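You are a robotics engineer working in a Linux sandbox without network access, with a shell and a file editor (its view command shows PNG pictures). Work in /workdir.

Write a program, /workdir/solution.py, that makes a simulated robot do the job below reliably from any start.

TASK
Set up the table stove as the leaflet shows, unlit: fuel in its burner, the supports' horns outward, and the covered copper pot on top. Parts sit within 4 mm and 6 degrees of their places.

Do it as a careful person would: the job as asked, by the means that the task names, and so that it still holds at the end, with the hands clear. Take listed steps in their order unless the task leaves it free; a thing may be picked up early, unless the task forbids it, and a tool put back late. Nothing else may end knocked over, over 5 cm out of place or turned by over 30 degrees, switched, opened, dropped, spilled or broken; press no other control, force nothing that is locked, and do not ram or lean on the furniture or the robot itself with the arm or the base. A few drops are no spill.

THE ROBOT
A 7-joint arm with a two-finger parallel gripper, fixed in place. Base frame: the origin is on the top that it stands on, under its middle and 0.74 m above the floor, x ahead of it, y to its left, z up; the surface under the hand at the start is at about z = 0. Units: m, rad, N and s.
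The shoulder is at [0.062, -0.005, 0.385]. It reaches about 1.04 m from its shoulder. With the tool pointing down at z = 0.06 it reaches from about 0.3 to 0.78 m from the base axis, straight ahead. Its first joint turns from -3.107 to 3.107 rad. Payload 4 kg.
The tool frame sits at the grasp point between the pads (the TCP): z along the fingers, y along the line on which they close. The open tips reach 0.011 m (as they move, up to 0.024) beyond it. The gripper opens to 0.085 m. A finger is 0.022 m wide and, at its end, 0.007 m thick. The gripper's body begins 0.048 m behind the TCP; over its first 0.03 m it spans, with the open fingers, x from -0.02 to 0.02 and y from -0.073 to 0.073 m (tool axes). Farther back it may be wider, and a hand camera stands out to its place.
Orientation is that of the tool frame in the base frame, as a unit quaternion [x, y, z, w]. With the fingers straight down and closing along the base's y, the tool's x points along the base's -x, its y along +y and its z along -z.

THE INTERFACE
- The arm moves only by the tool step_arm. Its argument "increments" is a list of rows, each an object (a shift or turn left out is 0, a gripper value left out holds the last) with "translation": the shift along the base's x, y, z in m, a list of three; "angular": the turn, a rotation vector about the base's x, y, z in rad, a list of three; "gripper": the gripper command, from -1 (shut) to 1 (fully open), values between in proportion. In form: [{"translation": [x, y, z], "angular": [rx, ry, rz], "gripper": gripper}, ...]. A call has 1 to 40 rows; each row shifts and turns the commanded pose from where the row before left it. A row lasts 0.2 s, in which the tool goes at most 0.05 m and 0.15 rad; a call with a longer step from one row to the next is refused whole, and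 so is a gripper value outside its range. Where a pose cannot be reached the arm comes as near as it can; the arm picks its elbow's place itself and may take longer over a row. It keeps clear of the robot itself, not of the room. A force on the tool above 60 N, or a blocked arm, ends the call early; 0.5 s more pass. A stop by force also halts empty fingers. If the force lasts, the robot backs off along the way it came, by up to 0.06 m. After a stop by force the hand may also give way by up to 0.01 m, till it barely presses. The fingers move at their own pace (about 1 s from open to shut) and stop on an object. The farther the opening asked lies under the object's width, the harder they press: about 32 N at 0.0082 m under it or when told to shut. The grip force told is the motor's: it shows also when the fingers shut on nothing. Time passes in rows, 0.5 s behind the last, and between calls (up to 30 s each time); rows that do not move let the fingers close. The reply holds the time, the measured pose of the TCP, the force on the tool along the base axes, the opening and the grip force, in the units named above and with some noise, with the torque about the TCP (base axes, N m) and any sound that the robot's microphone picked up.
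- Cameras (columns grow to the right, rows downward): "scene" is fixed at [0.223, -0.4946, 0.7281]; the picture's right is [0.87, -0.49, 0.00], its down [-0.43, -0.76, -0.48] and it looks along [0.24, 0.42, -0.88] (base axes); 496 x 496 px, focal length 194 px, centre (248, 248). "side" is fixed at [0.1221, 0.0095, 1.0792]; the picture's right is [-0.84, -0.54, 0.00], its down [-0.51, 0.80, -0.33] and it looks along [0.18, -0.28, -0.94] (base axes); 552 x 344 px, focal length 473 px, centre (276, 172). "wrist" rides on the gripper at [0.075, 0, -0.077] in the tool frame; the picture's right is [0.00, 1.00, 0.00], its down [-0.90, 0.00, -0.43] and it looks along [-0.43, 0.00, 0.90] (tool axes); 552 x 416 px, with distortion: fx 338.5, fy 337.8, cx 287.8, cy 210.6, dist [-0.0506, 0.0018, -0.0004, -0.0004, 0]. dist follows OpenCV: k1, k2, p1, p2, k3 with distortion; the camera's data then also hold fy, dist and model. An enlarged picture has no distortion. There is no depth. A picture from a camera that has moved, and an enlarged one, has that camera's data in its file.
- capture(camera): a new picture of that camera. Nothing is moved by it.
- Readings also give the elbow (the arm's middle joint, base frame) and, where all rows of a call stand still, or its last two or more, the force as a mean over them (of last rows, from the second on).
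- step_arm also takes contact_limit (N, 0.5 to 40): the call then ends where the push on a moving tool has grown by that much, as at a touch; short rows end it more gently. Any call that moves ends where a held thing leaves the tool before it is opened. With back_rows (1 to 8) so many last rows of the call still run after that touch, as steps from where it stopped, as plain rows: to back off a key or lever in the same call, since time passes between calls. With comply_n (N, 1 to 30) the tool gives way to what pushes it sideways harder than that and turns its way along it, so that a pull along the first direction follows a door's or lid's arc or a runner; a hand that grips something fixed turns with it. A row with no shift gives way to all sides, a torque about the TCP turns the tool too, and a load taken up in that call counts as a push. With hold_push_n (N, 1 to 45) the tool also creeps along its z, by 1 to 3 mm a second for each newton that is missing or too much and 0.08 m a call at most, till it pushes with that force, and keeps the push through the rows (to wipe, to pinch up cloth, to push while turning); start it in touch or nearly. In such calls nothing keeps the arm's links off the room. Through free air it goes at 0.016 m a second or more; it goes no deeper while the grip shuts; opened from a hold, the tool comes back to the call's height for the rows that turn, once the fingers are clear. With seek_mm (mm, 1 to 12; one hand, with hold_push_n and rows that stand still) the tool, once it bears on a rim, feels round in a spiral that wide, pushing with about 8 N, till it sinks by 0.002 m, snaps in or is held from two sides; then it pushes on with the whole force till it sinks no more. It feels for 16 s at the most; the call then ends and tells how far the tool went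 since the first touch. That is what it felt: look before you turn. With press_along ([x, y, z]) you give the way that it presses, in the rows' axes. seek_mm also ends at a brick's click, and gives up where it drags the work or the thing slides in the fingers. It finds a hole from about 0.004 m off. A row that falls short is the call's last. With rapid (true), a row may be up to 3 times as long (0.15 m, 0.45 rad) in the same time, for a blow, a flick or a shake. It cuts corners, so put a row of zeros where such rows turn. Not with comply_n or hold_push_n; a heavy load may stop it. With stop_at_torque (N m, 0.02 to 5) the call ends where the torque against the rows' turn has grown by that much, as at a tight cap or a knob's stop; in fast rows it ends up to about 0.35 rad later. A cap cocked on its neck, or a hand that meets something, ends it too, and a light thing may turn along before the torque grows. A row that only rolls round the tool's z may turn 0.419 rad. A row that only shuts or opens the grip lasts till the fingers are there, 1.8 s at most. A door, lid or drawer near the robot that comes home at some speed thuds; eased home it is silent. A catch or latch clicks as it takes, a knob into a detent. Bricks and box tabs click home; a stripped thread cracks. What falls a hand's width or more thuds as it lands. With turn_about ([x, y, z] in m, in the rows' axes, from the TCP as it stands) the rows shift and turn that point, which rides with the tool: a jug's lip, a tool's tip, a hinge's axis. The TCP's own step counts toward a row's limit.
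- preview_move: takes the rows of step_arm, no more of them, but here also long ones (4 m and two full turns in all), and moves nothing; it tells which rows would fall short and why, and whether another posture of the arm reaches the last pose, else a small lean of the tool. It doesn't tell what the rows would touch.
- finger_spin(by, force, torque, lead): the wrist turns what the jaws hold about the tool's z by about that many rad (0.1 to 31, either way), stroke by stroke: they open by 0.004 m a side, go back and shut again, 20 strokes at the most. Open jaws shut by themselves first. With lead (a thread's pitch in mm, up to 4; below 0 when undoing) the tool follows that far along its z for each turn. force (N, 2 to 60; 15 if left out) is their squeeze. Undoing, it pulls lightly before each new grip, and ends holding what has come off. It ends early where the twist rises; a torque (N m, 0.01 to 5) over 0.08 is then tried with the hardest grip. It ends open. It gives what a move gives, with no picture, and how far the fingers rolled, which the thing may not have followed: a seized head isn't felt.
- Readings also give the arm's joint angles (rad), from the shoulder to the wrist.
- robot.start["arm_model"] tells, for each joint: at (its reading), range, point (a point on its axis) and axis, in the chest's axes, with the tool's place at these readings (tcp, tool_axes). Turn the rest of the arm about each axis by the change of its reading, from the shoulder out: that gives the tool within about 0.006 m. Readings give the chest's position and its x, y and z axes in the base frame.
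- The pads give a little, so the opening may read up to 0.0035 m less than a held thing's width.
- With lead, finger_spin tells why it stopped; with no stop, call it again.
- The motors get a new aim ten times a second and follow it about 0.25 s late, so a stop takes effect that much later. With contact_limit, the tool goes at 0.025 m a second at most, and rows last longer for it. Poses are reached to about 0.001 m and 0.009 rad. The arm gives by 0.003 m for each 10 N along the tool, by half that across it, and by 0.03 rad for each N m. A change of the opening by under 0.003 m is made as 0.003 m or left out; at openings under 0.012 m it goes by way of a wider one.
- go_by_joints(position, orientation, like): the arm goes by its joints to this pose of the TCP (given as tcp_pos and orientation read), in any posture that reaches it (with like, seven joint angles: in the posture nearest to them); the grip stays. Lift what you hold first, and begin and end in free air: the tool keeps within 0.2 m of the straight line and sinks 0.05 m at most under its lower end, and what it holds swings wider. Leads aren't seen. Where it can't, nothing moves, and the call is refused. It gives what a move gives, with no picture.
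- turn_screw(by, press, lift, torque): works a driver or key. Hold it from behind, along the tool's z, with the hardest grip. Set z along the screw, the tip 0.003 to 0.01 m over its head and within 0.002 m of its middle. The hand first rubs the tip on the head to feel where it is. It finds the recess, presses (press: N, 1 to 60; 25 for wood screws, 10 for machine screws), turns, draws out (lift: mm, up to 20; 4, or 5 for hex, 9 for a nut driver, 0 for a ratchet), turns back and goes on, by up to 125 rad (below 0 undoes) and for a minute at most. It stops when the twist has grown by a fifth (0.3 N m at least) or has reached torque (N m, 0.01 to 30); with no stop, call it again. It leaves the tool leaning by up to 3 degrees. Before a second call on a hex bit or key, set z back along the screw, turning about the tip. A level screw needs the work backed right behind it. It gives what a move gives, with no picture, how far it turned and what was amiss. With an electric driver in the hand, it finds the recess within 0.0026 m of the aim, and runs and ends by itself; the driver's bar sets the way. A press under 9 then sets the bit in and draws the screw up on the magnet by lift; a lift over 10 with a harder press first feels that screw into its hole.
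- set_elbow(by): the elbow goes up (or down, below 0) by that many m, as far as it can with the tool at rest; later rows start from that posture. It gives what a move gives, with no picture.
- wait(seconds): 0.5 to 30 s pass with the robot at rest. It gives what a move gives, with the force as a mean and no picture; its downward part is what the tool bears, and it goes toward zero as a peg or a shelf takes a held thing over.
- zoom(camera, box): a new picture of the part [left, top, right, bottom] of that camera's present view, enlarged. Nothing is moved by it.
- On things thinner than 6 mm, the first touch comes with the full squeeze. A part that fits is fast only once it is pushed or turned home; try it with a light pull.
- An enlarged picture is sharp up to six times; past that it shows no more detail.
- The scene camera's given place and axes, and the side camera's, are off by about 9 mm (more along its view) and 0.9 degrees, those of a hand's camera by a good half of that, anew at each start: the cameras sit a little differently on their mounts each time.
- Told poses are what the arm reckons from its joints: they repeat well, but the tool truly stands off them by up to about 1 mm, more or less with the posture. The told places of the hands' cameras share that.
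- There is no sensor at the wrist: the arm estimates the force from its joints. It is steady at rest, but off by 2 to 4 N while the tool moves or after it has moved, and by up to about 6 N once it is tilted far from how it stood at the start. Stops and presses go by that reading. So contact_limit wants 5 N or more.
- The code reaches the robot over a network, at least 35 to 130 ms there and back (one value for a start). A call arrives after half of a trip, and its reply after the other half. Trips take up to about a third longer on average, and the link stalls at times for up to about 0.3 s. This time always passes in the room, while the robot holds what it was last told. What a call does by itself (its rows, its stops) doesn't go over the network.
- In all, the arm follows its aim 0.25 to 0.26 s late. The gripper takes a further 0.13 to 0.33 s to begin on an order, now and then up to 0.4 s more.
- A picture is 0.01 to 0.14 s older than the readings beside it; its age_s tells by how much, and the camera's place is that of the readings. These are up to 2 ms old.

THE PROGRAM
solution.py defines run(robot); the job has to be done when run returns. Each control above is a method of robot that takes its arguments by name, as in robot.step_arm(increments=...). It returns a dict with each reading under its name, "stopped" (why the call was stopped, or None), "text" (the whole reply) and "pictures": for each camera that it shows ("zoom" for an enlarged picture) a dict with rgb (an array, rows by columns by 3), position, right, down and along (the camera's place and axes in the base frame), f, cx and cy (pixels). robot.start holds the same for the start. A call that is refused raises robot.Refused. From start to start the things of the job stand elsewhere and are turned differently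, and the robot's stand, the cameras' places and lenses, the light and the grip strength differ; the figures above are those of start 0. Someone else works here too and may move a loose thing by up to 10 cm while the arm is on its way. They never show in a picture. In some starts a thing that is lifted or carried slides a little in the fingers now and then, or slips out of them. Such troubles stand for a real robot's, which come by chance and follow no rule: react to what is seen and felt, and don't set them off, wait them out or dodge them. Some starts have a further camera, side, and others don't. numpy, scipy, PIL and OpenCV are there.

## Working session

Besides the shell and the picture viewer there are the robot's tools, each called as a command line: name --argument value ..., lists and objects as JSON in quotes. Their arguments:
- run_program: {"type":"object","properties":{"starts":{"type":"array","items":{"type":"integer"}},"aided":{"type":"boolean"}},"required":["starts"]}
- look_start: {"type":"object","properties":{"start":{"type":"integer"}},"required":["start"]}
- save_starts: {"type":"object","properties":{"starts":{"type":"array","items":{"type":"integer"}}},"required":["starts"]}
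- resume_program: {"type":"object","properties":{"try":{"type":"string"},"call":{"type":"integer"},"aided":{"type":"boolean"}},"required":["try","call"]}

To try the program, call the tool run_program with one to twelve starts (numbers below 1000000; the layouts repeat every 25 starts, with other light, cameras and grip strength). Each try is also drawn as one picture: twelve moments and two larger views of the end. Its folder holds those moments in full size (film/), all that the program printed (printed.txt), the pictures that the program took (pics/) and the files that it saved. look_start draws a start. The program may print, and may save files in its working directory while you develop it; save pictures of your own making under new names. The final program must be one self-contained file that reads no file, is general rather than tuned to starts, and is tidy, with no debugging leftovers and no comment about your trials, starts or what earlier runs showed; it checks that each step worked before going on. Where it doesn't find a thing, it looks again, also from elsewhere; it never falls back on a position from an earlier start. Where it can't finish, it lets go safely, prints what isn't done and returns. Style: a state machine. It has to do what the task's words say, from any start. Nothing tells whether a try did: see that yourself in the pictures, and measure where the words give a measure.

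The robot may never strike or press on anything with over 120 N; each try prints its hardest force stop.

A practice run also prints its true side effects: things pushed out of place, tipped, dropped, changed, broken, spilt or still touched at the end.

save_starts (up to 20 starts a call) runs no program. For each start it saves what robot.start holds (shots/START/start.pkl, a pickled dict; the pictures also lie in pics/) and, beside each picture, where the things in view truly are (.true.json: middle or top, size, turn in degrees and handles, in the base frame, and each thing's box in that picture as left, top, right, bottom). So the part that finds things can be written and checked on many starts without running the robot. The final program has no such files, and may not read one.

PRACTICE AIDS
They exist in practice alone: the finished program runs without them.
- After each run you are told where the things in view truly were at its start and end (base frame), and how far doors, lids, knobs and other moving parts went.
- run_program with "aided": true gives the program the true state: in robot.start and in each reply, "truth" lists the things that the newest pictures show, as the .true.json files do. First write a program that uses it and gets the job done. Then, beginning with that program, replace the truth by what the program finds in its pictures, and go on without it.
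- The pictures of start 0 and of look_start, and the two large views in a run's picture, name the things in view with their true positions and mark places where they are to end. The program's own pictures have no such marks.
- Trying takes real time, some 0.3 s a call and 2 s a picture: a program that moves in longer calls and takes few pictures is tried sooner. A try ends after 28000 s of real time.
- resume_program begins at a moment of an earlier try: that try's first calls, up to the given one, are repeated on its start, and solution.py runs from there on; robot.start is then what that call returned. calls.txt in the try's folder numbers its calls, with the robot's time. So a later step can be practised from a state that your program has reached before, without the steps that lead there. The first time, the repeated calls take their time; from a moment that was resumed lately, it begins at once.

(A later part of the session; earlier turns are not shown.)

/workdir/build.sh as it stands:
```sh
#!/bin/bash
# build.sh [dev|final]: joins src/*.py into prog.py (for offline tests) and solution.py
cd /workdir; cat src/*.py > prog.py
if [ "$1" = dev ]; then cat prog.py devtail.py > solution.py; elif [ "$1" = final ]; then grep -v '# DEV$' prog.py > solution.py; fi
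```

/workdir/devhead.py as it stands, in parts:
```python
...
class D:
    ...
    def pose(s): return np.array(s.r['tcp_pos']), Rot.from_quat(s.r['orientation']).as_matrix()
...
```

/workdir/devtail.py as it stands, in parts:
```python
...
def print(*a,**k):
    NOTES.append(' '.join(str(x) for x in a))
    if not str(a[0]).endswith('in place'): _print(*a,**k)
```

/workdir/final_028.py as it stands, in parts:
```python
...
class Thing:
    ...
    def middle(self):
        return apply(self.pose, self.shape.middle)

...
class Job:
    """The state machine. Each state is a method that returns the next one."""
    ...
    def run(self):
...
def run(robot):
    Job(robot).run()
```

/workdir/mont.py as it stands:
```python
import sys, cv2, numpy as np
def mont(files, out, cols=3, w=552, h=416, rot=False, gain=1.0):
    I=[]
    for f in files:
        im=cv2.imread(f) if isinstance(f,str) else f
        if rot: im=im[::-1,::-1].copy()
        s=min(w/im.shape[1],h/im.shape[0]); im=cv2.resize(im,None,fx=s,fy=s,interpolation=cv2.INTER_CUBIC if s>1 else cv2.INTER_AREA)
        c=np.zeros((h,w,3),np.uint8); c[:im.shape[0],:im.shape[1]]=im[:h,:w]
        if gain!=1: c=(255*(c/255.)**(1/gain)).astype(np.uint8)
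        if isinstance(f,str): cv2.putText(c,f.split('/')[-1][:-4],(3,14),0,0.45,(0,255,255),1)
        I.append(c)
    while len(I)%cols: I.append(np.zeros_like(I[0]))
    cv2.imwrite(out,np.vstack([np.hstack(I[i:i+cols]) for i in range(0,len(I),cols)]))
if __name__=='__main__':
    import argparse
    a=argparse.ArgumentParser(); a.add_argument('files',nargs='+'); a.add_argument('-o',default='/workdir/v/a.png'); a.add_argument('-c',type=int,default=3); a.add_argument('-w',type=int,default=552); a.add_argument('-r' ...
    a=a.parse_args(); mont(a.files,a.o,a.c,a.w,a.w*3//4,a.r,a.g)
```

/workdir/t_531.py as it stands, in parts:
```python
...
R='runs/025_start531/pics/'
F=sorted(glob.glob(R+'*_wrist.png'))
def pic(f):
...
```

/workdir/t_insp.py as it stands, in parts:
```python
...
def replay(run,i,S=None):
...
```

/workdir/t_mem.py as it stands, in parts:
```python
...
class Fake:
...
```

```bash
cd /workdir && for r in $(ls runs/02[237]*/log.pkl | cut -d/ -f2); do n=$(grep -c -E "slipped|left the tool" runs/$r/printed.txt); [ $n -gt 0 ] && echo $r $n; done | tail -8 > /tmp/l; cat /tmp/l; head -6 /tmp/l | cut -d' ' -f1 | xargs -P2 -I{} sh -c 'a=$(python t_mem.py {} final_028.py 2>/dev/null | tail -2 | tr "\n" " "); b=$(python t_mem.py {} cand.py 2>/dev/null | tail -2| tr "\n" " "); rm /tmp/split_{}.pkl; echo "{}\n  old $a\n  new $b"'; rm -f /tmp/split_*
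```

```text
023_start333 3
023_start405 2
023_start406 2
023_start407 2
023_start409 2
027_start535 2
027_start539 2
023_start333\n  old after import [54, 97, 109] end 290 [207, 257, 399] cpu 83 worst goal difference 0.00028 \n  new after import [54, 98, 110] end 290 [133, 183, 254] cpu 87 worst goal difference 0.00028 
023_start405\n  old ends Diverged('220 capture step_arm') end 220 [183, 232, 424] cpu 85 worst goal difference 0.00000 \n  new ends Diverged('220 capture step_arm') end 220 [75, 124, 254] cpu 93 worst goal difference 0.14249 
023_start406\n  old ends Diverged('176 capture step_arm') end 176 [232, 281, 388] cpu 58 worst goal difference 0.00000 \n  new ends Diverged('176 capture step_arm') end 176 [96, 146, 256] cpu 58 worst goal difference 0.00000 
023_start407\n  old after import [54, 98, 110] end 284 [250, 300, 465] cpu 77 worst goal difference 0.00026 \n  new after import [54, 98, 110] end 284 [175, 225, 256] cpu 74 worst goal difference 0.00026 
023_start409\n  old ends Diverged('268 capture step_arm') end 268 [166, 216, 454] cpu 76 worst goal difference 0.00009 \n  new ends Diverged('268 capture step_arm') end 268 [118, 168, 255] cpu 72 worst goal difference 0.00009 
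027_start535\n  old ends Diverged('266 step_arm capture') end 266 [161, 210, 406] cpu 68 worst goal difference 0.00001 \n  new ends Diverged('266 step_arm capture') end 266 [59, 109, 249] cpu 66 worst goal difference 0.00001 
```

```bash
cd /workdir && sed "s/^            if name == 'go_by_joints': s.worst.*/            if name == 'go_by_joints' and max(abs(a - b) for a, b in zip(k['position'], kw['position'])) > 0.002: print('DIFF', s.i, [round(x,3) for x in k['position']], [round(x,3) for x in kw['position']], [fr.name for fr in __import__('traceback').extract_stack()[-7:-1]], file=sys.stderr)/" t_mem.py > t_mem2.py && python t_mem2.py 023_start405 cand.py 2>&1 | grep -E "DIFF|end"; rm -f /tmp/split_*; ./build.sh final && cmp solution.py cand.py && awk 'length>120' solution.py | wc -l && grep -c -E "DEV|debug|self\.views" solution.py; diff final_028.py solution.py | head -90; cp solution.py final_031.py; cp -r src src_031
```

```text
DIFF 125 [0.229, -0.327, 0.243] [0.286, -0.268, 0.246] ['run', 'find', 'inspect', 'look_at', 'travel', 'swing']
DIFF 126 [0.282, -0.362, 0.205] [0.386, -0.219, 0.211] ['run', 'find', 'inspect', 'look_at', 'travel', 'swing']
DIFF 128 [0.195, -0.391, 0.205] [0.318, -0.281, 0.211] ['run', 'find', 'inspect', 'look_at', 'travel', 'swing']
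ends Diverged('220 capture step_arm')
end 220 [97, 147, 255] cpu 95 worst goal difference 0.00000
0
0
569,570c569,570
<     def near(tints):
<         return (length(shades[:, :2] - tints[..., None, :2]) < 0.05) & (shades[:, 2] > expected[2] - 1)
---
>     def near(tint):
>         return (length(shades[:, :2] - tint[:2]) < 0.05) & (shades[:, 2] > expected[2] - 1)
572c572,573
<     groups = near(expected[:2] + np.outer(warmth, [1, -1]) * spans[0] - np.outer(green, [1, 1]) * spans[1])
---
>     tints = expected[:2] + np.outer(warmth, [1, -1]) * spans[0] - np.outer(green, [1, 1]) * spans[1]
>     groups = np.array([near(tint) for tint in tints])
681c682
<         """How clear an edge lies within `slack` pixels of each pixel, for eight directions laid side by side."""
---
>         """How clear an edge lies within `slack` pixels of each pixel, from 0 to 255; eight directions side by side."""
686,688c687,692
<             clear = np.maximum(slopes - 1.5 * np.roll(slopes, 4, 0), 0) / (slopes + 2 * self.grain) * self.heed
<             layers = [cv2.dilate(layer, np.ones((slack + 1, slack + 1), np.uint8)) for layer in clear]
<             self.maps[slack] = np.hstack([cv2.GaussianBlur(layer, (0, 0), slack / 2) for layer in layers])
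---
>             layers = []
>             for slope, crosswise in zip(slopes, np.roll(slopes, 4, 0)):
>                 clear = np.maximum(slope - 1.5 * crosswise, 0) / (slope + 2 * self.grain) * self.heed
>                 nearby = cv2.dilate(clear, np.ones((slack + 1, slack + 1), np.uint8))
>                 layers.append(cv2.convertScaleAbs(cv2.GaussianBlur(nearby, (0, 0), slack / 2), alpha=255))
>             self.maps[slack] = np.hstack(layers)
714c718
<         return edges @ weights / (weights.sum() + 3)
---
>         return edges @ weights / (weights.sum() + 3) / 255
1291c1295
<         self.table, self.views = None, []
---
>         self.table, self.overviews = None, []
1437d1440
<         self.views = self.views[-11:] + [view]
1647,1649c1650,1652
<         self.stove, self.table, self.views = None, None, []
<         views = [self.look_at(around_arm(450, ahead), 600, side)]
<         views += [View(self.arm.picture(name)) for name in self.fixed_cameras]
---
>         self.stove = self.table = None
>         self.overviews = [self.look_at(around_arm(450, ahead), 600, side)]
>         views = self.overviews + [View(self.arm.picture(name)) for name in self.fixed_cameras]
1657c1660
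<             self.look_at(around_arm(450, angle), 600, side)
---
>             self.overviews.append(self.look_at(around_arm(450, angle), 600, side))
1681,1682c1684,1685
<         self.camera = camera
<         for view in self.views:
---
>         self.camera, views, self.overviews = camera, self.overviews + close, []
>         for view in views:
1684c1687
<         self.leaflet = detect_leaflet(self.views, base)
---
>         self.leaflet = detect_leaflet(views, base)
1690,1691c1693,1694
<             self.loose[shape] = self.best_detection(self.views, shape, UPRIGHT, base.middle, 620)
<         self.rack = self.best_detection(self.views, rack_with(self.full_slots), UPRIGHT, base.middle, 450)
---
>             self.loose[shape] = self.best_detection(views, shape, UPRIGHT, base.middle, 620)
>         self.rack = self.best_detection(views, rack_with(self.full_slots), UPRIGHT, base.middle, 450)
```

```bash
cd /workdir && cat > t_405.py <<'E'
import sys, pickle, types, io, contextlib, replay, numpy as np
log = pickle.load(open('runs/023_start405/log.pkl', 'rb'))[:135]
for path in ('final_028.py', 'final_031.py'):
    M = types.ModuleType('m'); sys.modules['m'] = M; exec(open(path).read(), M.__dict__)
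    F = replay.Fake(log, False); old = M.Job.sightings
    def spy(self, view, centre, reach):
        seen = old(self, view, centre, reach)
        if F.i > 110: print(path, F.i, [(round(float(q), 2), t.middle.round().tolist(), round(float(t.pose[2, 2]), 1)) for q, _, t in seen[:4]], file=sys.stderr)
        return seen
    M.Job.sightings = spy
    try:
        with contextlib.redirect_stdout(io.StringIO()): M.run(F)
    except replay.Diverged: pass
E
python t_405.py; cat runs/023_start405/printed.txt | head -20
```

```text
camera [-2.2, -1.1, 5.1, -0.0, -0.7, 0.2] found 7
place: the pot support has shifted in the fingers
#119 step_arm stopped: stopped in row 4: the held thing left the tool; the commanded pose is now the measured one 0.0
pick: stopped in row 4: the held thing left the tool; the commanded pose is now the measured one
#129 found ['0.50 224 -348 50 up 0.00 0.00 1.00']
The stove is set up.
calls 266 t 419.1 wall 602final_028.py 124 [(0.33, [230.0, -351.0, 44.0], 1.0), (0.31, [338.0, -231.0, 50.0], 0.0), (0.3, [224.0, -350.0, 50.0], 1.0), (0.25, [359.0, -200.0, 69.0], 1.0)]
final_028.py 127 [(0.75, [224.0, -349.0, 50.0], 1.0), (0.44, [212.0, -347.0, 44.0], 1.0), (0.34, [184.0, -344.0, 16.0], 0.0), (0.22, [172.0, -350.0, 4.0], 0.0)]
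final_028.py 129 [(0.5, [224.0, -349.0, 50.0], 1.0), (0.19, [242.0, -330.0, 44.0], 1.0)]
final_031.py 124 [(0.34, [334.0, -231.0, 50.0], 0.0), (0.33, [230.0, -351.0, 44.0], 1.0), (0.3, [224.0, -350.0, 50.0], 1.0), (0.25, [359.0, -200.0, 69.0], 1.0)]
final_031.py 127 [(0.75, [224.0, -349.0, 50.0], 1.0), (0.4, [324.0, -226.0, 37.0], 0.0)]
final_031.py 129 [(0.5, [224.0, -349.0, 50.0], 1.0), (0.3, [229.0, -344.0, 44.0], 1.0), (0.25, [258.0, -329.0, 16.0], 0.0)]
```

run_program --starts '[646,624,625,626,627,628,629,630,631,632,633,634]'

```text
start 646: the program ran to its end; ended at 390 s after 253 calls; force stops 0; side effects: none; picture: runs/031_start646/film.png
truly, at the start (base frame, m): stove base middle [0.309, -0.422, 0.021], turned -93.0 degrees; fuel cup middle [0.085, -0.488, 0.012], turned -141.0 degrees; fuel block middle [0.157, -0.242, 0.014], turned -50.0 degrees; flame spreader middle [0.333, -0.253, 0.026], turned -109.0 degrees; pot support middle [0.142, -0.616, 0.05], turned 15.0 degrees; pot support middle [0.153, -0.657, 0.05], turned 15.0 degrees; pot support middle [0.163, -0.698, 0.05], turned 15.0 degrees; pot support middle [0.174, -0.738, 0.05], turned 15.0 degrees; trivet ring middle [0.302, -0.119, 0.007], turned -91.0 degrees; copper pot middle [0.33, -0.651, 0.028], turned -94.0 degrees; wooden pot lid middle [0.518, -0.08, 0.017], turned -37.0 degrees; leaflet middle [0.569, -0.473, 0.133], turned -90.0 degrees
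truly, at the end (base frame, m): stove base middle [0.309, -0.422, 0.021], turned -93.0 degrees; fuel cup middle [0.31, -0.423, 0.046], turned -99.0 degrees; fuel block middle [0.31, -0.423, 0.057], turned -97.0 degrees; flame spreader middle [0.31, -0.422, 0.06], turned -142.0 degrees; pot support middle [0.312, -0.357, 0.062], turned 87.0 degrees; pot support middle [0.376, -0.426, 0.062], turned -2.0 degrees; pot support middle [0.306, -0.489, 0.062], turned -92.0 degrees; pot support middle [0.244, -0.42, 0.062], turned 177.0 degrees; trivet ring middle [0.31, -0.422, 0.103], turned -34.0 degrees; copper pot middle [0.309, -0.423, 0.129], turned -96.0 degrees; wooden pot lid middle [0.309, -0.422, 0.167], turned -117.0 degrees; leaflet middle [0.569, -0.473, 0.133], turned -90.0 degrees; support holder middle [0.157, -0.677, 0.011], turned -75.0 degrees
fuel cup: in place
fuel block: in place
flame spreader: in place
pot support: in place
pot support: in place
place: the pot support has shifted in the fingers
pot support: in place
pot support: in place
trivet ring: in place
copper pot: in place
wooden pot lid: in place
The stove is set up.

start 624: the program ran to its end; ended at 394 s after 245 calls; force stops 0; side effects: none; picture: runs/031_start624/film.png
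truly, at the start (base frame, m): stove base middle [0.47, 0.255, 0.021], turned 0.0 degrees; fuel cup middle [0.313, 0.178, 0.012], turned 57.0 degrees; fuel block middle [0.36, 0.085, 0.014], turned 155.0 degrees; flame spreader middle [0.308, 0.364, 0.026], turned 13.0 degrees; pot support middle [0.679, 0.144, 0.05], turned 103.0 degrees; pot support middle [0.72, 0.153, 0.05], turned 103.0 degrees; pot support middle [0.761, 0.162, 0.05], turned 103.0 degrees; pot support middle [0.802, 0.171, 0.05], turned 103.0 degrees; trivet ring middle [0.174, 0.236, 0.007], turned 1.0 degrees; copper pot middle [0.706, 0.317, 0.028], turned 10.0 degrees; wooden pot lid middle [0.125, 0.454, 0.017], turned -41.0 degrees; leaflet middle [0.51, 0.523, 0.133], turned 0.0 degrees
truly, at the end (base frame, m): stove base middle [0.47, 0.255, 0.021], turned 0.0 degrees; fuel cup middle [0.471, 0.254, 0.046], turned 12.0 degrees; fuel block middle [0.47, 0.254, 0.057], turned -145.0 degrees; flame spreader middle [0.47, 0.255, 0.06], turned 14.0 degrees; pot support middle [0.471, 0.32, 0.062], turned 90.0 degrees; pot support middle [0.403, 0.256, 0.062], turned 180.0 degrees; pot support middle [0.536, 0.254, 0.062], turned 0.0 degrees; pot support middle [0.47, 0.188, 0.062], turned -90.0 degrees; trivet ring middle [0.47, 0.254, 0.103], turned 60.0 degrees; copper pot middle [0.471, 0.254, 0.129], turned -1.0 degrees; wooden pot lid middle [0.47, 0.255, 0.167], turned -131.0 degrees; leaflet middle [0.51, 0.523, 0.133], turned 0.0 degrees; support holder middle [0.74, 0.157, 0.011], turned 13.0 degrees
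fuel cup: in place
fuel block: in place
flame spreader: in place
pot support: in place
pot support: in place
pot support: in place
pot support: in place
trivet ring: in place
copper pot: in place
wooden pot lid: in place
The stove is set up.

start 625: the program ran to its end; ended at 520 s after 290 calls; force stops 0; side effects: none; picture: runs/031_start625/film.png
truly, at the start (base frame, m): stove base middle [0.262, -0.324, 0.021], turned 180.0 degrees; fuel cup middle [0.425, -0.298, 0.012], turned -129.0 degrees; fuel block middle [0.36, -0.076, 0.014], turned 29.0 degrees; flame spreader middle [0.432, -0.4, 0.026], turned -178.0 degrees; pot support middle [0.086, -0.239, 0.05], turned -92.0 degrees; pot support middle [0.044, -0.238, 0.05], turned -92.0 degrees; pot support middle [0.002, -0.236, 0.05], turned -92.0 degrees; pot support middle [-0.04, -0.234, 0.05], turned -92.0 degrees; trivet ring middle [0.53, -0.152, 0.007], turned 161.0 degrees; copper pot middle [0.021, -0.362, 0.028], turned -178.0 degrees; wooden pot lid middle [0.595, -0.418, 0.017], turned 5.0 degrees; leaflet middle [0.27, -0.563, 0.133], turned 179.0 degrees
truly, at the end (base frame, m): stove base middle [0.262, -0.324, 0.021], turned 180.0 degrees; fuel cup middle [0.261, -0.324, 0.046], turned -127.0 degrees; fuel block middle [0.261, -0.325, 0.057], turned -61.0 degrees; flame spreader middle [0.261, -0.324, 0.06], turned -177.0 degrees; pot support middle [0.196, -0.324, 0.062], turned 180.0 degrees; pot support middle [0.262, -0.258, 0.062], turned 90.0 degrees; pot support middle [0.328, -0.325, 0.062], turned 0.0 degrees; pot support middle [0.261, -0.39, 0.062], turned -90.0 degrees; trivet ring middle [0.262, -0.325, 0.103], turned 146.0 degrees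; copper pot middle [0.262, -0.326, 0.129], turned -179.0 degrees; wooden pot lid middle [0.26, -0.325, 0.167], turned 50.0 degrees; leaflet middle [0.27, -0.563, 0.133], turned 179.0 degrees; support holder middle [0.023, -0.236, 0.011], turned 178.0 degrees
pick: the fuel cup is not between the fingers
fuel cup: in place
fuel block: in place
flame spreader: in place
pot support: in place
pot support: in place
pot support: in place
pick: the pot support has slipped
pick: stopped in row 4: the held thing left the tool; the commanded pose is now the measured one
pot support: in place
trivet ring: in place
copper pot: in place
wooden pot lid: in place
The stove is set up.

start 626: the program ran to its end; ended at 381 s after 256 calls; force stops 0; side effects: none; picture: runs/031_start626/film.png
truly, at the start (base frame, m): stove base middle [0.36, -0.348, 0.021], turned 0.0 degrees; fuel cup middle [0.205, -0.122, 0.012], turned -94.0 degrees; fuel block middle [0.318, -0.094, 0.014], turned 125.0 degrees; flame spreader middle [0.512, -0.417, 0.026], turned -180.0 degrees; pot support middle [0.188, -0.225, 0.05], turned -81.0 degrees; pot support middle [0.146, -0.231, 0.05], turned -81.0 degrees; pot support middle [0.105, -0.237, 0.05], turned -81.0 degrees; pot support middle [0.063, -0.244, 0.05], turned -81.0 degrees; trivet ring middle [0.65, -0.216, 0.007], turned 176.0 degrees; copper pot middle [0.145, -0.365, 0.028], turned 180.0 degrees; wooden pot lid middle [0.726, -0.508, 0.017], turned -146.0 degrees; leaflet middle [0.337, -0.567, 0.133], turned 180.0 degrees
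truly, at the end (base frame, m): stove base middle [0.36, -0.348, 0.021], turned 0.0 degrees; fuel cup middle [0.36, -0.349, 0.046], turned -169.0 degrees; fuel block middle [0.36, -0.347, 0.057], turned 50.0 degrees; flame spreader middle [0.361, -0.349, 0.06], turned 165.0 degrees; pot support middle [0.361, -0.282, 0.062], turned 89.0 degrees; pot support middle [0.36, -0.413, 0.062], turned -90.0 degrees; pot support middle [0.294, -0.347, 0.062], turned 180.0 degrees; pot support middle [0.426, -0.349, 0.062], turned 0.0 degrees; trivet ring middle [0.36, -0.348, 0.103], turned 176.0 degrees; copper pot middle [0.36, -0.349, 0.129], turned 180.0 degrees; wooden pot lid middle [0.36, -0.347, 0.167], turned -115.0 degrees; leaflet middle [0.337, -0.567, 0.133], turned 180.0 degrees; support holder middle [0.125, -0.233, 0.011], turned -171.0 degrees
fuel cup: in place
fuel block: in place
flame spreader: in place
pot support: in place
pot support: in place
pot support: in place
pot support: in place
trivet ring: in place
copper pot: in place
wooden pot lid: in place
The stove is set up.

start 627: the program ran to its end; ended at 428 s after 266 calls; force stops 0; side effects: none; picture: runs/031_start627/film.png
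truly, at the start (base frame, m): stove base middle [0.494, -0.082, 0.021], turned -35.0 degrees; fuel cup middle [0.389, -0.247, 0.012], turned -166.0 degrees; fuel block middle [0.254, -0.243, 0.014], turned -93.0 degrees; flame spreader middle [0.446, 0.184, 0.026], turned -9.0 degrees; pot support middle [0.535, -0.304, 0.05], turned 59.0 degrees; pot support middle [0.571, -0.326, 0.05], turned 59.0 degrees; pot support middle [0.607, -0.348, 0.05], turned 59.0 degrees; pot support middle [0.643, -0.37, 0.05], turned 59.0 degrees; trivet ring middle [0.296, 0.027, 0.007], turned -39.0 degrees; copper pot middle [0.717, -0.244, 0.028], turned -38.0 degrees; wooden pot lid middle [0.221, 0.237, 0.017], turned 21.0 degrees; support holder middle [0.589, -0.338, 0.011], turned -31.0 degrees
truly, at the end (base frame, m): stove base middle [0.494, -0.082, 0.021], turned -35.0 degrees; fuel cup middle [0.494, -0.082, 0.046], turned -171.0 degrees; fuel block middle [0.493, -0.082, 0.057], turned -93.0 degrees; flame spreader middle [0.495, -0.082, 0.06], turned 1.0 degrees; pot support middle [0.532, -0.028, 0.062], turned 55.0 degrees; pot support middle [0.44, -0.044, 0.062], turned 145.0 degrees; pot support middle [0.548, -0.12, 0.062], turned -35.0 degrees; pot support middle [0.455, -0.137, 0.062], turned -125.0 degrees; trivet ring middle [0.495, -0.082, 0.103], turned 16.0 degrees; copper pot middle [0.494, -0.083, 0.129], turned -36.0 degrees; wooden pot lid middle [0.493, -0.082, 0.167], turned 31.0 degrees; leaflet middle [0.76, 0.046, 0.133], turned -46.0 degrees; support holder middle [0.588, -0.338, 0.011], turned -31.0 degrees
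fuel cup: in place
place: the fuel block has slipped
fuel block: in place
flame spreader: in place
pot support: in place
pot support: in place
pot support: in place
pot support: in place
trivet ring: in place
copper pot: in place
wooden pot lid: in place
The stove is set up.

start 628: the program ran to its end; ended at 345 s after 241 calls; force stops 0; side effects: none; picture: runs/031_start628/film.png
truly, at the start (base frame, m): stove base middle [0.316, -0.443, 0.021], turned -77.0 degrees; fuel cup middle [0.133, -0.423, 0.012], turned -123.0 degrees; fuel block middle [0.068, -0.328, 0.014], turned 112.0 degrees; flame spreader middle [0.393, -0.272, 0.026], turned -102.0 degrees; pot support middle [0.076, -0.544, 0.05], turned 31.0 degrees; pot support middle [0.097, -0.58, 0.05], turned 31.0 degrees; pot support middle [0.119, -0.616, 0.05], turned 31.0 degrees; pot support middle [0.141, -0.652, 0.05], turned 31.0 degrees; trivet ring middle [0.256, -0.163, 0.007], turned -87.0 degrees; copper pot middle [0.364, -0.732, 0.028], turned 101.0 degrees; wooden pot lid middle [0.544, -0.07, 0.017], turned -54.0 degrees; leaflet middle [0.574, -0.46, 0.133], turned -90.0 degrees
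truly, at the end (base frame, m): stove base middle [0.316, -0.443, 0.021], turned -77.0 degrees; fuel cup middle [0.316, -0.442, 0.046], turned -110.0 degrees; fuel block middle [0.315, -0.443, 0.057], turned 80.0 degrees; flame spreader middle [0.316, -0.443, 0.06], turned -135.0 degrees; pot support middle [0.301, -0.378, 0.062], turned 103.0 degrees; pot support middle [0.38, -0.428, 0.062], turned 13.0 degrees; pot support middle [0.331, -0.507, 0.062], turned -77.0 degrees; pot support middle [0.251, -0.457, 0.062], turned -167.0 degrees; trivet ring middle [0.316, -0.443, 0.103], turned -179.0 degrees; copper pot middle [0.315, -0.444, 0.129], turned 102.0 degrees; wooden pot lid middle [0.315, -0.442, 0.167], turned -145.0 degrees; leaflet middle [0.574, -0.46, 0.133], turned -90.0 degrees; support holder middle [0.107, -0.598, 0.011], turned -59.0 degrees
fuel cup: in place
fuel block: in place
flame spreader: in place
pot support: in place
pot support: in place
pot support: in place
pot support: in place
trivet ring: in place
copper pot: in place
wooden pot lid: in place
The stove is set up.

start 629: the program ran to its end; ended at 456 s after 273 calls; force stops 0; side effects: none; picture: runs/031_start629/film.png
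truly, at the start (base frame, m): stove base middle [0.375, 0.339, 0.021], turned 13.0 degrees; fuel cup middle [0.22, 0.104, 0.012], turned -173.0 degrees; fuel block middle [-0.012, 0.438, 0.014], turned 159.0 degrees; flame spreader middle [0.374, 0.081, 0.026], turned -60.0 degrees; pot support middle [0.652, 0.223, 0.05], turned 89.0 degrees; pot support middle [0.694, 0.222, 0.05], turned 89.0 degrees; pot support middle [0.736, 0.222, 0.05], turned 89.0 degrees; pot support middle [0.778, 0.221, 0.05], turned 89.0 degrees; trivet ring middle [0.146, 0.267, 0.007], turned 13.0 degrees; copper pot middle [0.691, 0.363, 0.028], turned -9.0 degrees; wooden pot lid middle [0.159, 0.457, 0.017], turned 92.0 degrees
truly, at the end (base frame, m): stove base middle [0.375, 0.339, 0.021], turned 13.0 degrees; fuel cup middle [0.375, 0.338, 0.046], turned 154.0 degrees; fuel block middle [0.375, 0.339, 0.057], turned 171.0 degrees; flame spreader middle [0.375, 0.339, 0.06], turned -62.0 degrees; pot support middle [0.361, 0.402, 0.062], turned 104.0 degrees; pot support middle [0.311, 0.323, 0.062], turned -167.0 degrees; pot support middle [0.439, 0.353, 0.062], turned 13.0 degrees; pot support middle [0.39, 0.274, 0.062], turned -77.0 degrees; trivet ring middle [0.375, 0.339, 0.103], turned -65.0 degrees; copper pot middle [0.375, 0.338, 0.129], turned 13.0 degrees; wooden pot lid middle [0.376, 0.339, 0.167], turned 75.0 degrees; leaflet middle [0.46, 0.574, 0.133], turned 0.0 degrees
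pick: the fuel cup is not between the fingers
pick: the fuel cup is not where it was
fuel cup: in place
fuel block: in place
flame spreader: in place
pot support: in place
pot support: in place
pot support: in place
pot support: in place
trivet ring: in place
copper pot: in place
wooden pot lid: in place
The stove is set up.

start 630: the program ran to its end; ended at 391 s after 252 calls; force stops 0; side effects: none; picture: runs/031_start630/film.png
truly, at the start (base frame, m): stove base middle [0.342, -0.139, 0.021], turned -89.0 degrees; fuel cup middle [0.183, 0.026, 0.012], turned -26.0 degrees; fuel block middle [0.205, -0.207, 0.014], turned -27.0 degrees; flame spreader middle [0.376, 0.021, 0.026], turned 17.0 degrees; pot support middle [0.238, -0.309, 0.05], turned -19.0 degrees; pot support middle [0.224, -0.349, 0.05], turned -19.0 degrees; pot support middle [0.211, -0.389, 0.05], turned -19.0 degrees; pot support middle [0.197, -0.429, 0.05], turned -19.0 degrees; trivet ring middle [0.239, 0.162, 0.007], turned -85.0 degrees; copper pot middle [0.381, -0.41, 0.028], turned -94.0 degrees; wooden pot lid middle [0.432, 0.278, 0.017], turned 65.0 degrees; leaflet middle [0.574, -0.16, 0.133], turned -90.0 degrees
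truly, at the end (base frame, m): stove base middle [0.342, -0.139, 0.021], turned -89.0 degrees; fuel cup middle [0.341, -0.139, 0.046], turned -10.0 degrees; fuel block middle [0.341, -0.139, 0.057], turned -41.0 degrees; flame spreader middle [0.342, -0.139, 0.06], turned -27.0 degrees; pot support middle [0.408, -0.137, 0.062], turned 2.0 degrees; pot support middle [0.341, -0.072, 0.062], turned 91.0 degrees; pot support middle [0.343, -0.205, 0.062], turned -89.0 degrees; pot support middle [0.275, -0.139, 0.062], turned -179.0 degrees; trivet ring middle [0.343, -0.138, 0.103], turned -114.0 degrees; copper pot middle [0.343, -0.139, 0.129], turned -89.0 degrees; wooden pot lid middle [0.342, -0.137, 0.167], turned 53.0 degrees; leaflet middle [0.574, -0.16, 0.133], turned -90.0 degrees; support holder middle [0.217, -0.369, 0.011], turned -109.0 degrees
fuel cup: in place
fuel block: in place
flame spreader: in place
pot support: in place
pot support: in place
pot support: in place
place: the pot support has shifted in the fingers
pot support: in place
trivet ring: in place
copper pot: in place
wooden pot lid: in place
The stove is set up.

start 631: the program ran to its end; ended at 392 s after 255 calls; force stops 0; side effects: none; picture: runs/031_start631/film.png
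truly, at the start (base frame, m): stove base middle [0.394, 0.075, 0.021], turned -35.0 degrees; fuel cup middle [0.248, 0.167, 0.012], turned 51.0 degrees; fuel block middle [0.255, 0.27, 0.014], turned 140.0 degrees; flame spreader middle [0.184, 0.033, 0.026], turned 65.0 degrees; pot support middle [0.463, -0.164, 0.05], turned 25.0 degrees; pot support middle [0.481, -0.202, 0.05], turned 25.0 degrees; pot support middle [0.499, -0.24, 0.05], turned 25.0 degrees; pot support middle [0.517, -0.278, 0.05], turned 25.0 degrees; trivet ring middle [0.115, 0.282, 0.007], turned -43.0 degrees; copper pot middle [0.597, -0.071, 0.028], turned -47.0 degrees; wooden pot lid middle [0.267, 0.513, 0.017], turned -163.0 degrees; leaflet middle [0.608, 0.187, 0.133], turned -45.0 degrees
truly, at the end (base frame, m): stove base middle [0.394, 0.075, 0.021], turned -35.0 degrees; fuel cup middle [0.395, 0.076, 0.046], turned 46.0 degrees; fuel block middle [0.395, 0.076, 0.057], turned 151.0 degrees; flame spreader middle [0.395, 0.076, 0.06], turned 105.0 degrees; pot support middle [0.432, 0.129, 0.062], turned 55.0 degrees; pot support middle [0.34, 0.114, 0.062], turned 145.0 degrees; pot support middle [0.448, 0.037, 0.062], turned -35.0 degrees; pot support middle [0.356, 0.022, 0.062], turned -125.0 degrees; trivet ring middle [0.395, 0.076, 0.103], turned -62.0 degrees; copper pot middle [0.395, 0.076, 0.129], turned -36.0 degrees; wooden pot lid middle [0.394, 0.076, 0.167], turned 117.0 degrees; leaflet middle [0.608, 0.187, 0.133], turned -45.0 degrees; support holder middle [0.489, -0.222, 0.011], turned -65.0 degrees
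fuel cup: in place
fuel block: in place
flame spreader: in place
pot support: in place
pot support: in place
pot support: in place
pot support: in place
trivet ring: in place
copper pot: in place
wooden pot lid: in place
The stove is set up.

start 632: the program ran to its end; ended at 467 s after 287 calls; force stops 0; side effects: none; picture: runs/031_start632/film.png
truly, at the start (base frame, m): stove base middle [0.453, 0.121, 0.021], turned -95.0 degrees; fuel cup middle [0.237, 0.126, 0.012], turned 143.0 degrees; fuel block middle [0.403, 0.274, 0.014], turned 61.0 degrees; flame spreader middle [0.312, 0.487, 0.026], turned 7.0 degrees; pot support middle [0.603, 0.08, 0.05], turned 105.0 degrees; pot support middle [0.644, 0.09, 0.05], turned 105.0 degrees; pot support middle [0.684, 0.101, 0.05], turned 105.0 degrees; pot support middle [0.725, 0.112, 0.05], turned 105.0 degrees; trivet ring middle [0.217, 0.273, 0.007], turned -2.0 degrees; copper pot middle [0.697, 0.312, 0.028], turned 6.0 degrees; wooden pot lid middle [0.145, 0.548, 0.017], turned -166.0 degrees; support holder middle [0.664, 0.095, 0.011], turned 15.0 degrees
truly, at the end (base frame, m): stove base middle [0.453, 0.121, 0.021], turned -95.0 degrees; flame spreader middle [0.453, 0.121, 0.06], turned -28.0 degrees; pot support middle [0.459, 0.186, 0.062], turned 86.0 degrees; pot support middle [0.386, 0.126, 0.062], turned 175.0 degrees; pot support middle [0.447, 0.055, 0.062], turned -95.0 degrees; trivet ring middle [0.453, 0.121, 0.103], turned 4.0 degrees; copper pot middle [0.454, 0.121, 0.129], turned -5.0 degrees; wooden pot lid middle [0.453, 0.122, 0.167], turned 129.0 degrees; support holder middle [0.664, 0.095, 0.011], turned 15.0 degrees
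fuel cup: in place
fuel block: in place
flame spreader: in place
pot support: in place
pot support: in place
pot support: in place
pick: stopped in row 4: the held thing left the tool; the commanded pose is now the measured one
pot support: in place
place: the trivet ring has slipped
trivet ring: in place
copper pot: in place
wooden pot lid: in place
The stove is set up.

start 633: the program ran to its end; ended at 386 s after 254 calls; force stops 0; side effects: none; picture: runs/031_start633/film.png
truly, at the start (base frame, m): stove base middle [0.43, 0.349, 0.021], turned -3.0 degrees; fuel cup middle [0.377, 0.177, 0.012], turned -83.0 degrees; fuel block middle [0.228, 0.336, 0.014], turned 19.0 degrees; flame spreader middle [0.193, 0.445, 0.026], turned -123.0 degrees; pot support middle [0.585, 0.132, 0.05], turned 119.0 degrees; pot support middle [0.621, 0.153, 0.05], turned 119.0 degrees; pot support middle [0.658, 0.173, 0.05], turned 119.0 degrees; pot support middle [0.694, 0.194, 0.05], turned 119.0 degrees; trivet ring middle [0.163, 0.221, 0.007], turned -1.0 degrees; copper pot middle [0.682, 0.367, 0.028], turned -7.0 degrees; wooden pot lid middle [0.034, 0.468, 0.017], turned 98.0 degrees; leaflet middle [0.5, 0.567, 0.133], turned 0.0 degrees
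truly, at the end (base frame, m): stove base middle [0.43, 0.349, 0.021], turned -3.0 degrees; fuel cup middle [0.43, 0.35, 0.046], turned -41.0 degrees; fuel block middle [0.43, 0.349, 0.057], turned 16.0 degrees; flame spreader middle [0.43, 0.349, 0.06], turned -156.0 degrees; pot support middle [0.364, 0.353, 0.062], turned 177.0 degrees; pot support middle [0.434, 0.415, 0.062], turned 87.0 degrees; pot support middle [0.426, 0.283, 0.062], turned -93.0 degrees; pot support middle [0.495, 0.346, 0.062], turned -2.0 degrees; trivet ring middle [0.43, 0.35, 0.103], turned -79.0 degrees; copper pot middle [0.429, 0.35, 0.129], turned -3.0 degrees; wooden pot lid middle [0.43, 0.349, 0.167], turned -11.0 degrees; leaflet middle [0.5, 0.567, 0.133], turned 0.0 degrees; support holder middle [0.64, 0.162, 0.011], turned 29.0 degrees
fuel cup: in place
fuel block: in place
flame spreader: in place
pot support: in place
pot support: in place
pot support: in place
pot support: in place
trivet ring: in place
copper pot: in place
wooden pot lid: in place
The stove is set up.

start 634: the program ran to its end; ended at 389 s after 253 calls; force stops 0; side effects: none; picture: runs/031_start634/film.png
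truly, at the start (base frame, m): stove base middle [0.301, -0.144, 0.021], turned 176.0 degrees; fuel cup middle [0.245, 0.048, 0.012], turned -151.0 degrees; fuel block middle [0.375, 0.008, 0.014], turned 72.0 degrees; flame spreader middle [0.354, 0.102, 0.026], turned -92.0 degrees; pot support middle [0.122, -0.242, 0.05], turned -32.0 degrees; pot support middle [0.1, -0.277, 0.05], turned -32.0 degrees; pot support middle [0.078, -0.313, 0.05], turned -32.0 degrees; pot support middle [0.055, -0.348, 0.05], turned -32.0 degrees; trivet ring middle [0.226, 0.201, 0.007], turned -86.0 degrees; copper pot middle [0.344, -0.478, 0.028], turned -118.0 degrees; wooden pot lid middle [0.513, 0.212, 0.017], turned 140.0 degrees
truly, at the end (base frame, m): stove base middle [0.301, -0.144, 0.021], turned 176.0 degrees; fuel cup middle [0.3, -0.144, 0.046], turned -139.0 degrees; fuel block middle [0.301, -0.145, 0.057], turned 38.0 degrees; flame spreader middle [0.301, -0.144, 0.06], turned -141.0 degrees; pot support middle [0.366, -0.149, 0.062], turned -4.0 degrees; pot support middle [0.306, -0.078, 0.062], turned 86.0 degrees; pot support middle [0.297, -0.21, 0.062], turned -93.0 degrees; pot support middle [0.235, -0.14, 0.062], turned 175.0 degrees; trivet ring middle [0.301, -0.145, 0.103], turned -165.0 degrees; copper pot middle [0.302, -0.144, 0.129], turned -95.0 degrees; wooden pot lid middle [0.302, -0.146, 0.167], turned 137.0 degrees; leaflet middle [0.574, -0.16, 0.133], turned -90.0 degrees; support holder middle [0.088, -0.294, 0.011], turned -122.0 degrees
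fuel cup: in place
fuel block: in place
flame spreader: in place
pot support: in place
pot support: in place
pot support: in place
pot support: in place
trivet ring: in place
copper pot: in place
wooden pot lid: in place
The stove is set up.
```

```bash
cd /workdir && ls runs/031_start632/pics/*wrist.png | sed 's/.*pics.//;s/_wrist.png//' | tr '\n' ' '; python - <<'E'
import glob, cv2, json, numpy as np
from mont import mont
I=[]
for s in [646]+list(range(624,635)):
    im=cv2.imread(f'runs/031_start{s}/film.png'); h,w=im.shape[:2]
    if s==646: print(im.shape)
    f=sorted(glob.glob(f'runs/031_start{s}/film/*.png'))[-1]; a=cv2.imread(f); cv2.putText(a,str(s),(8,30),0,1,(0,255,255),2); I.append(a)
print(a.shape)
mont(I,'v/b.png',4,480,360)
E
```

```text
000 002 006 008 011 015 018 021 024 029 033 037 040 043 050 055 058 062 065 068 075 081 085 088 093 095 102 106 109 112 117 119 127 131 134 137 142 144 154 160 163 166 173 175 182 187 190 198 202 204 208 211 214 220 222 228 233 236 239 245 247 249 253 256 260 263 265 274 280 283 286 290 293 300 304 308 311 315 317 323 (1000, 1280, 3)
(400, 640, 3)
```

View /workdir/v/b.png

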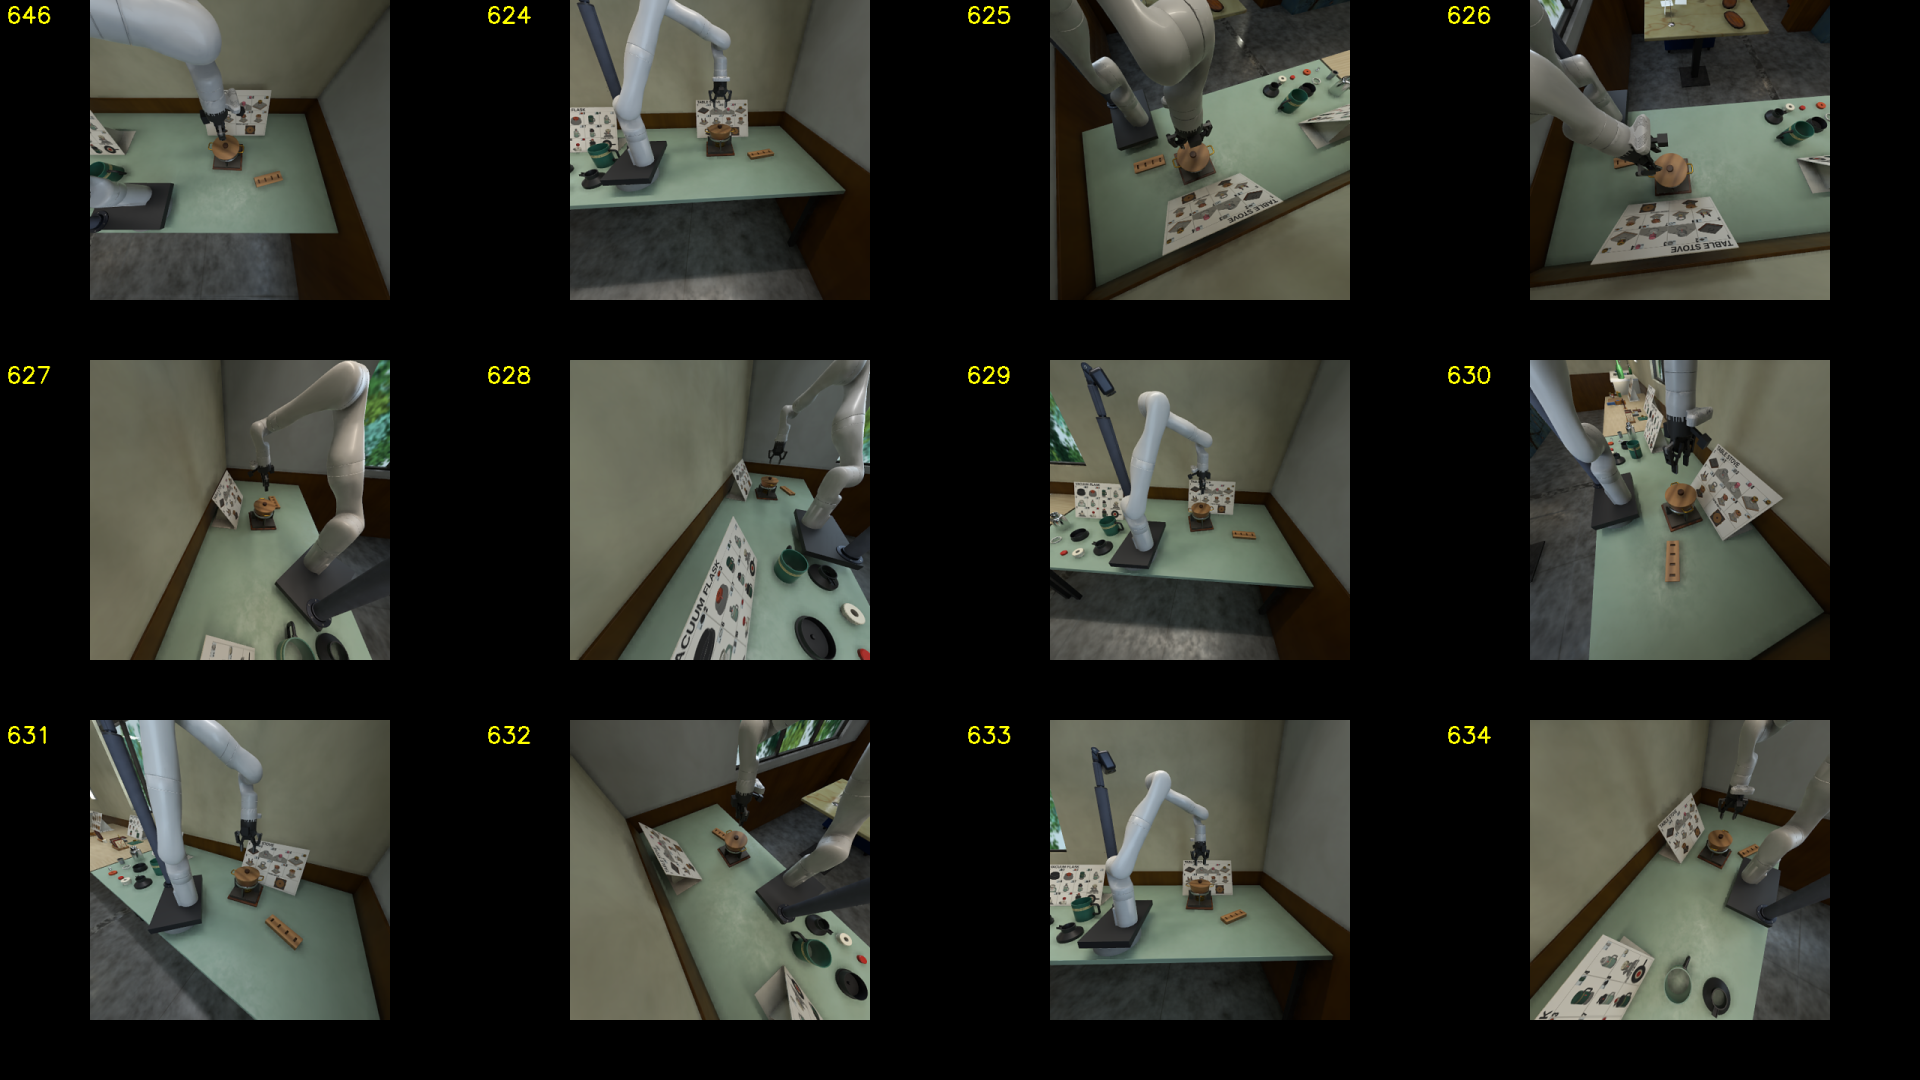

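```bash
cd /workdir && python mont.py runs/031_start632/pics/{075,093,228,263,274,300}_wrist.png -c 3 -w 600 -g 1.6
```

```text
(no output)
```

View /workdir/v/a.png

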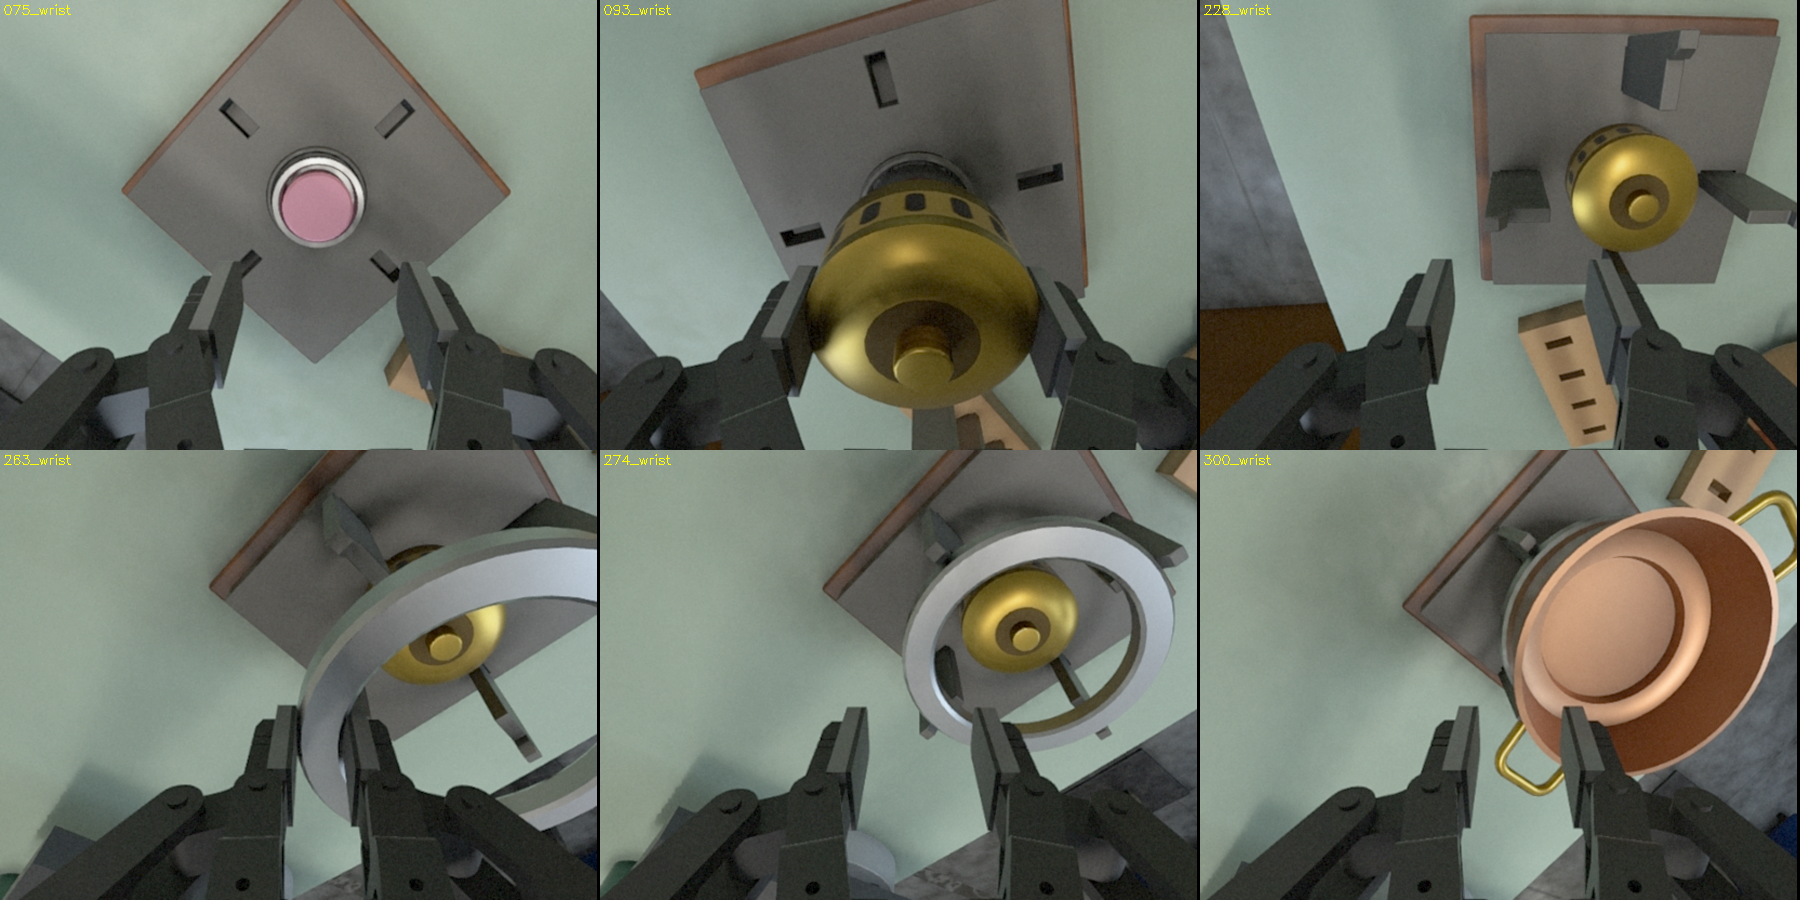

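```bash
cd /workdir && cmp solution.py runs/031_start634/solution.py && echo same && python -m py_compile solution.py && grep -n -E "open\(|pickle|truth|DEV|debug" solution.py; wc -l solution.py
```

```text
same
1893 solution.py
```

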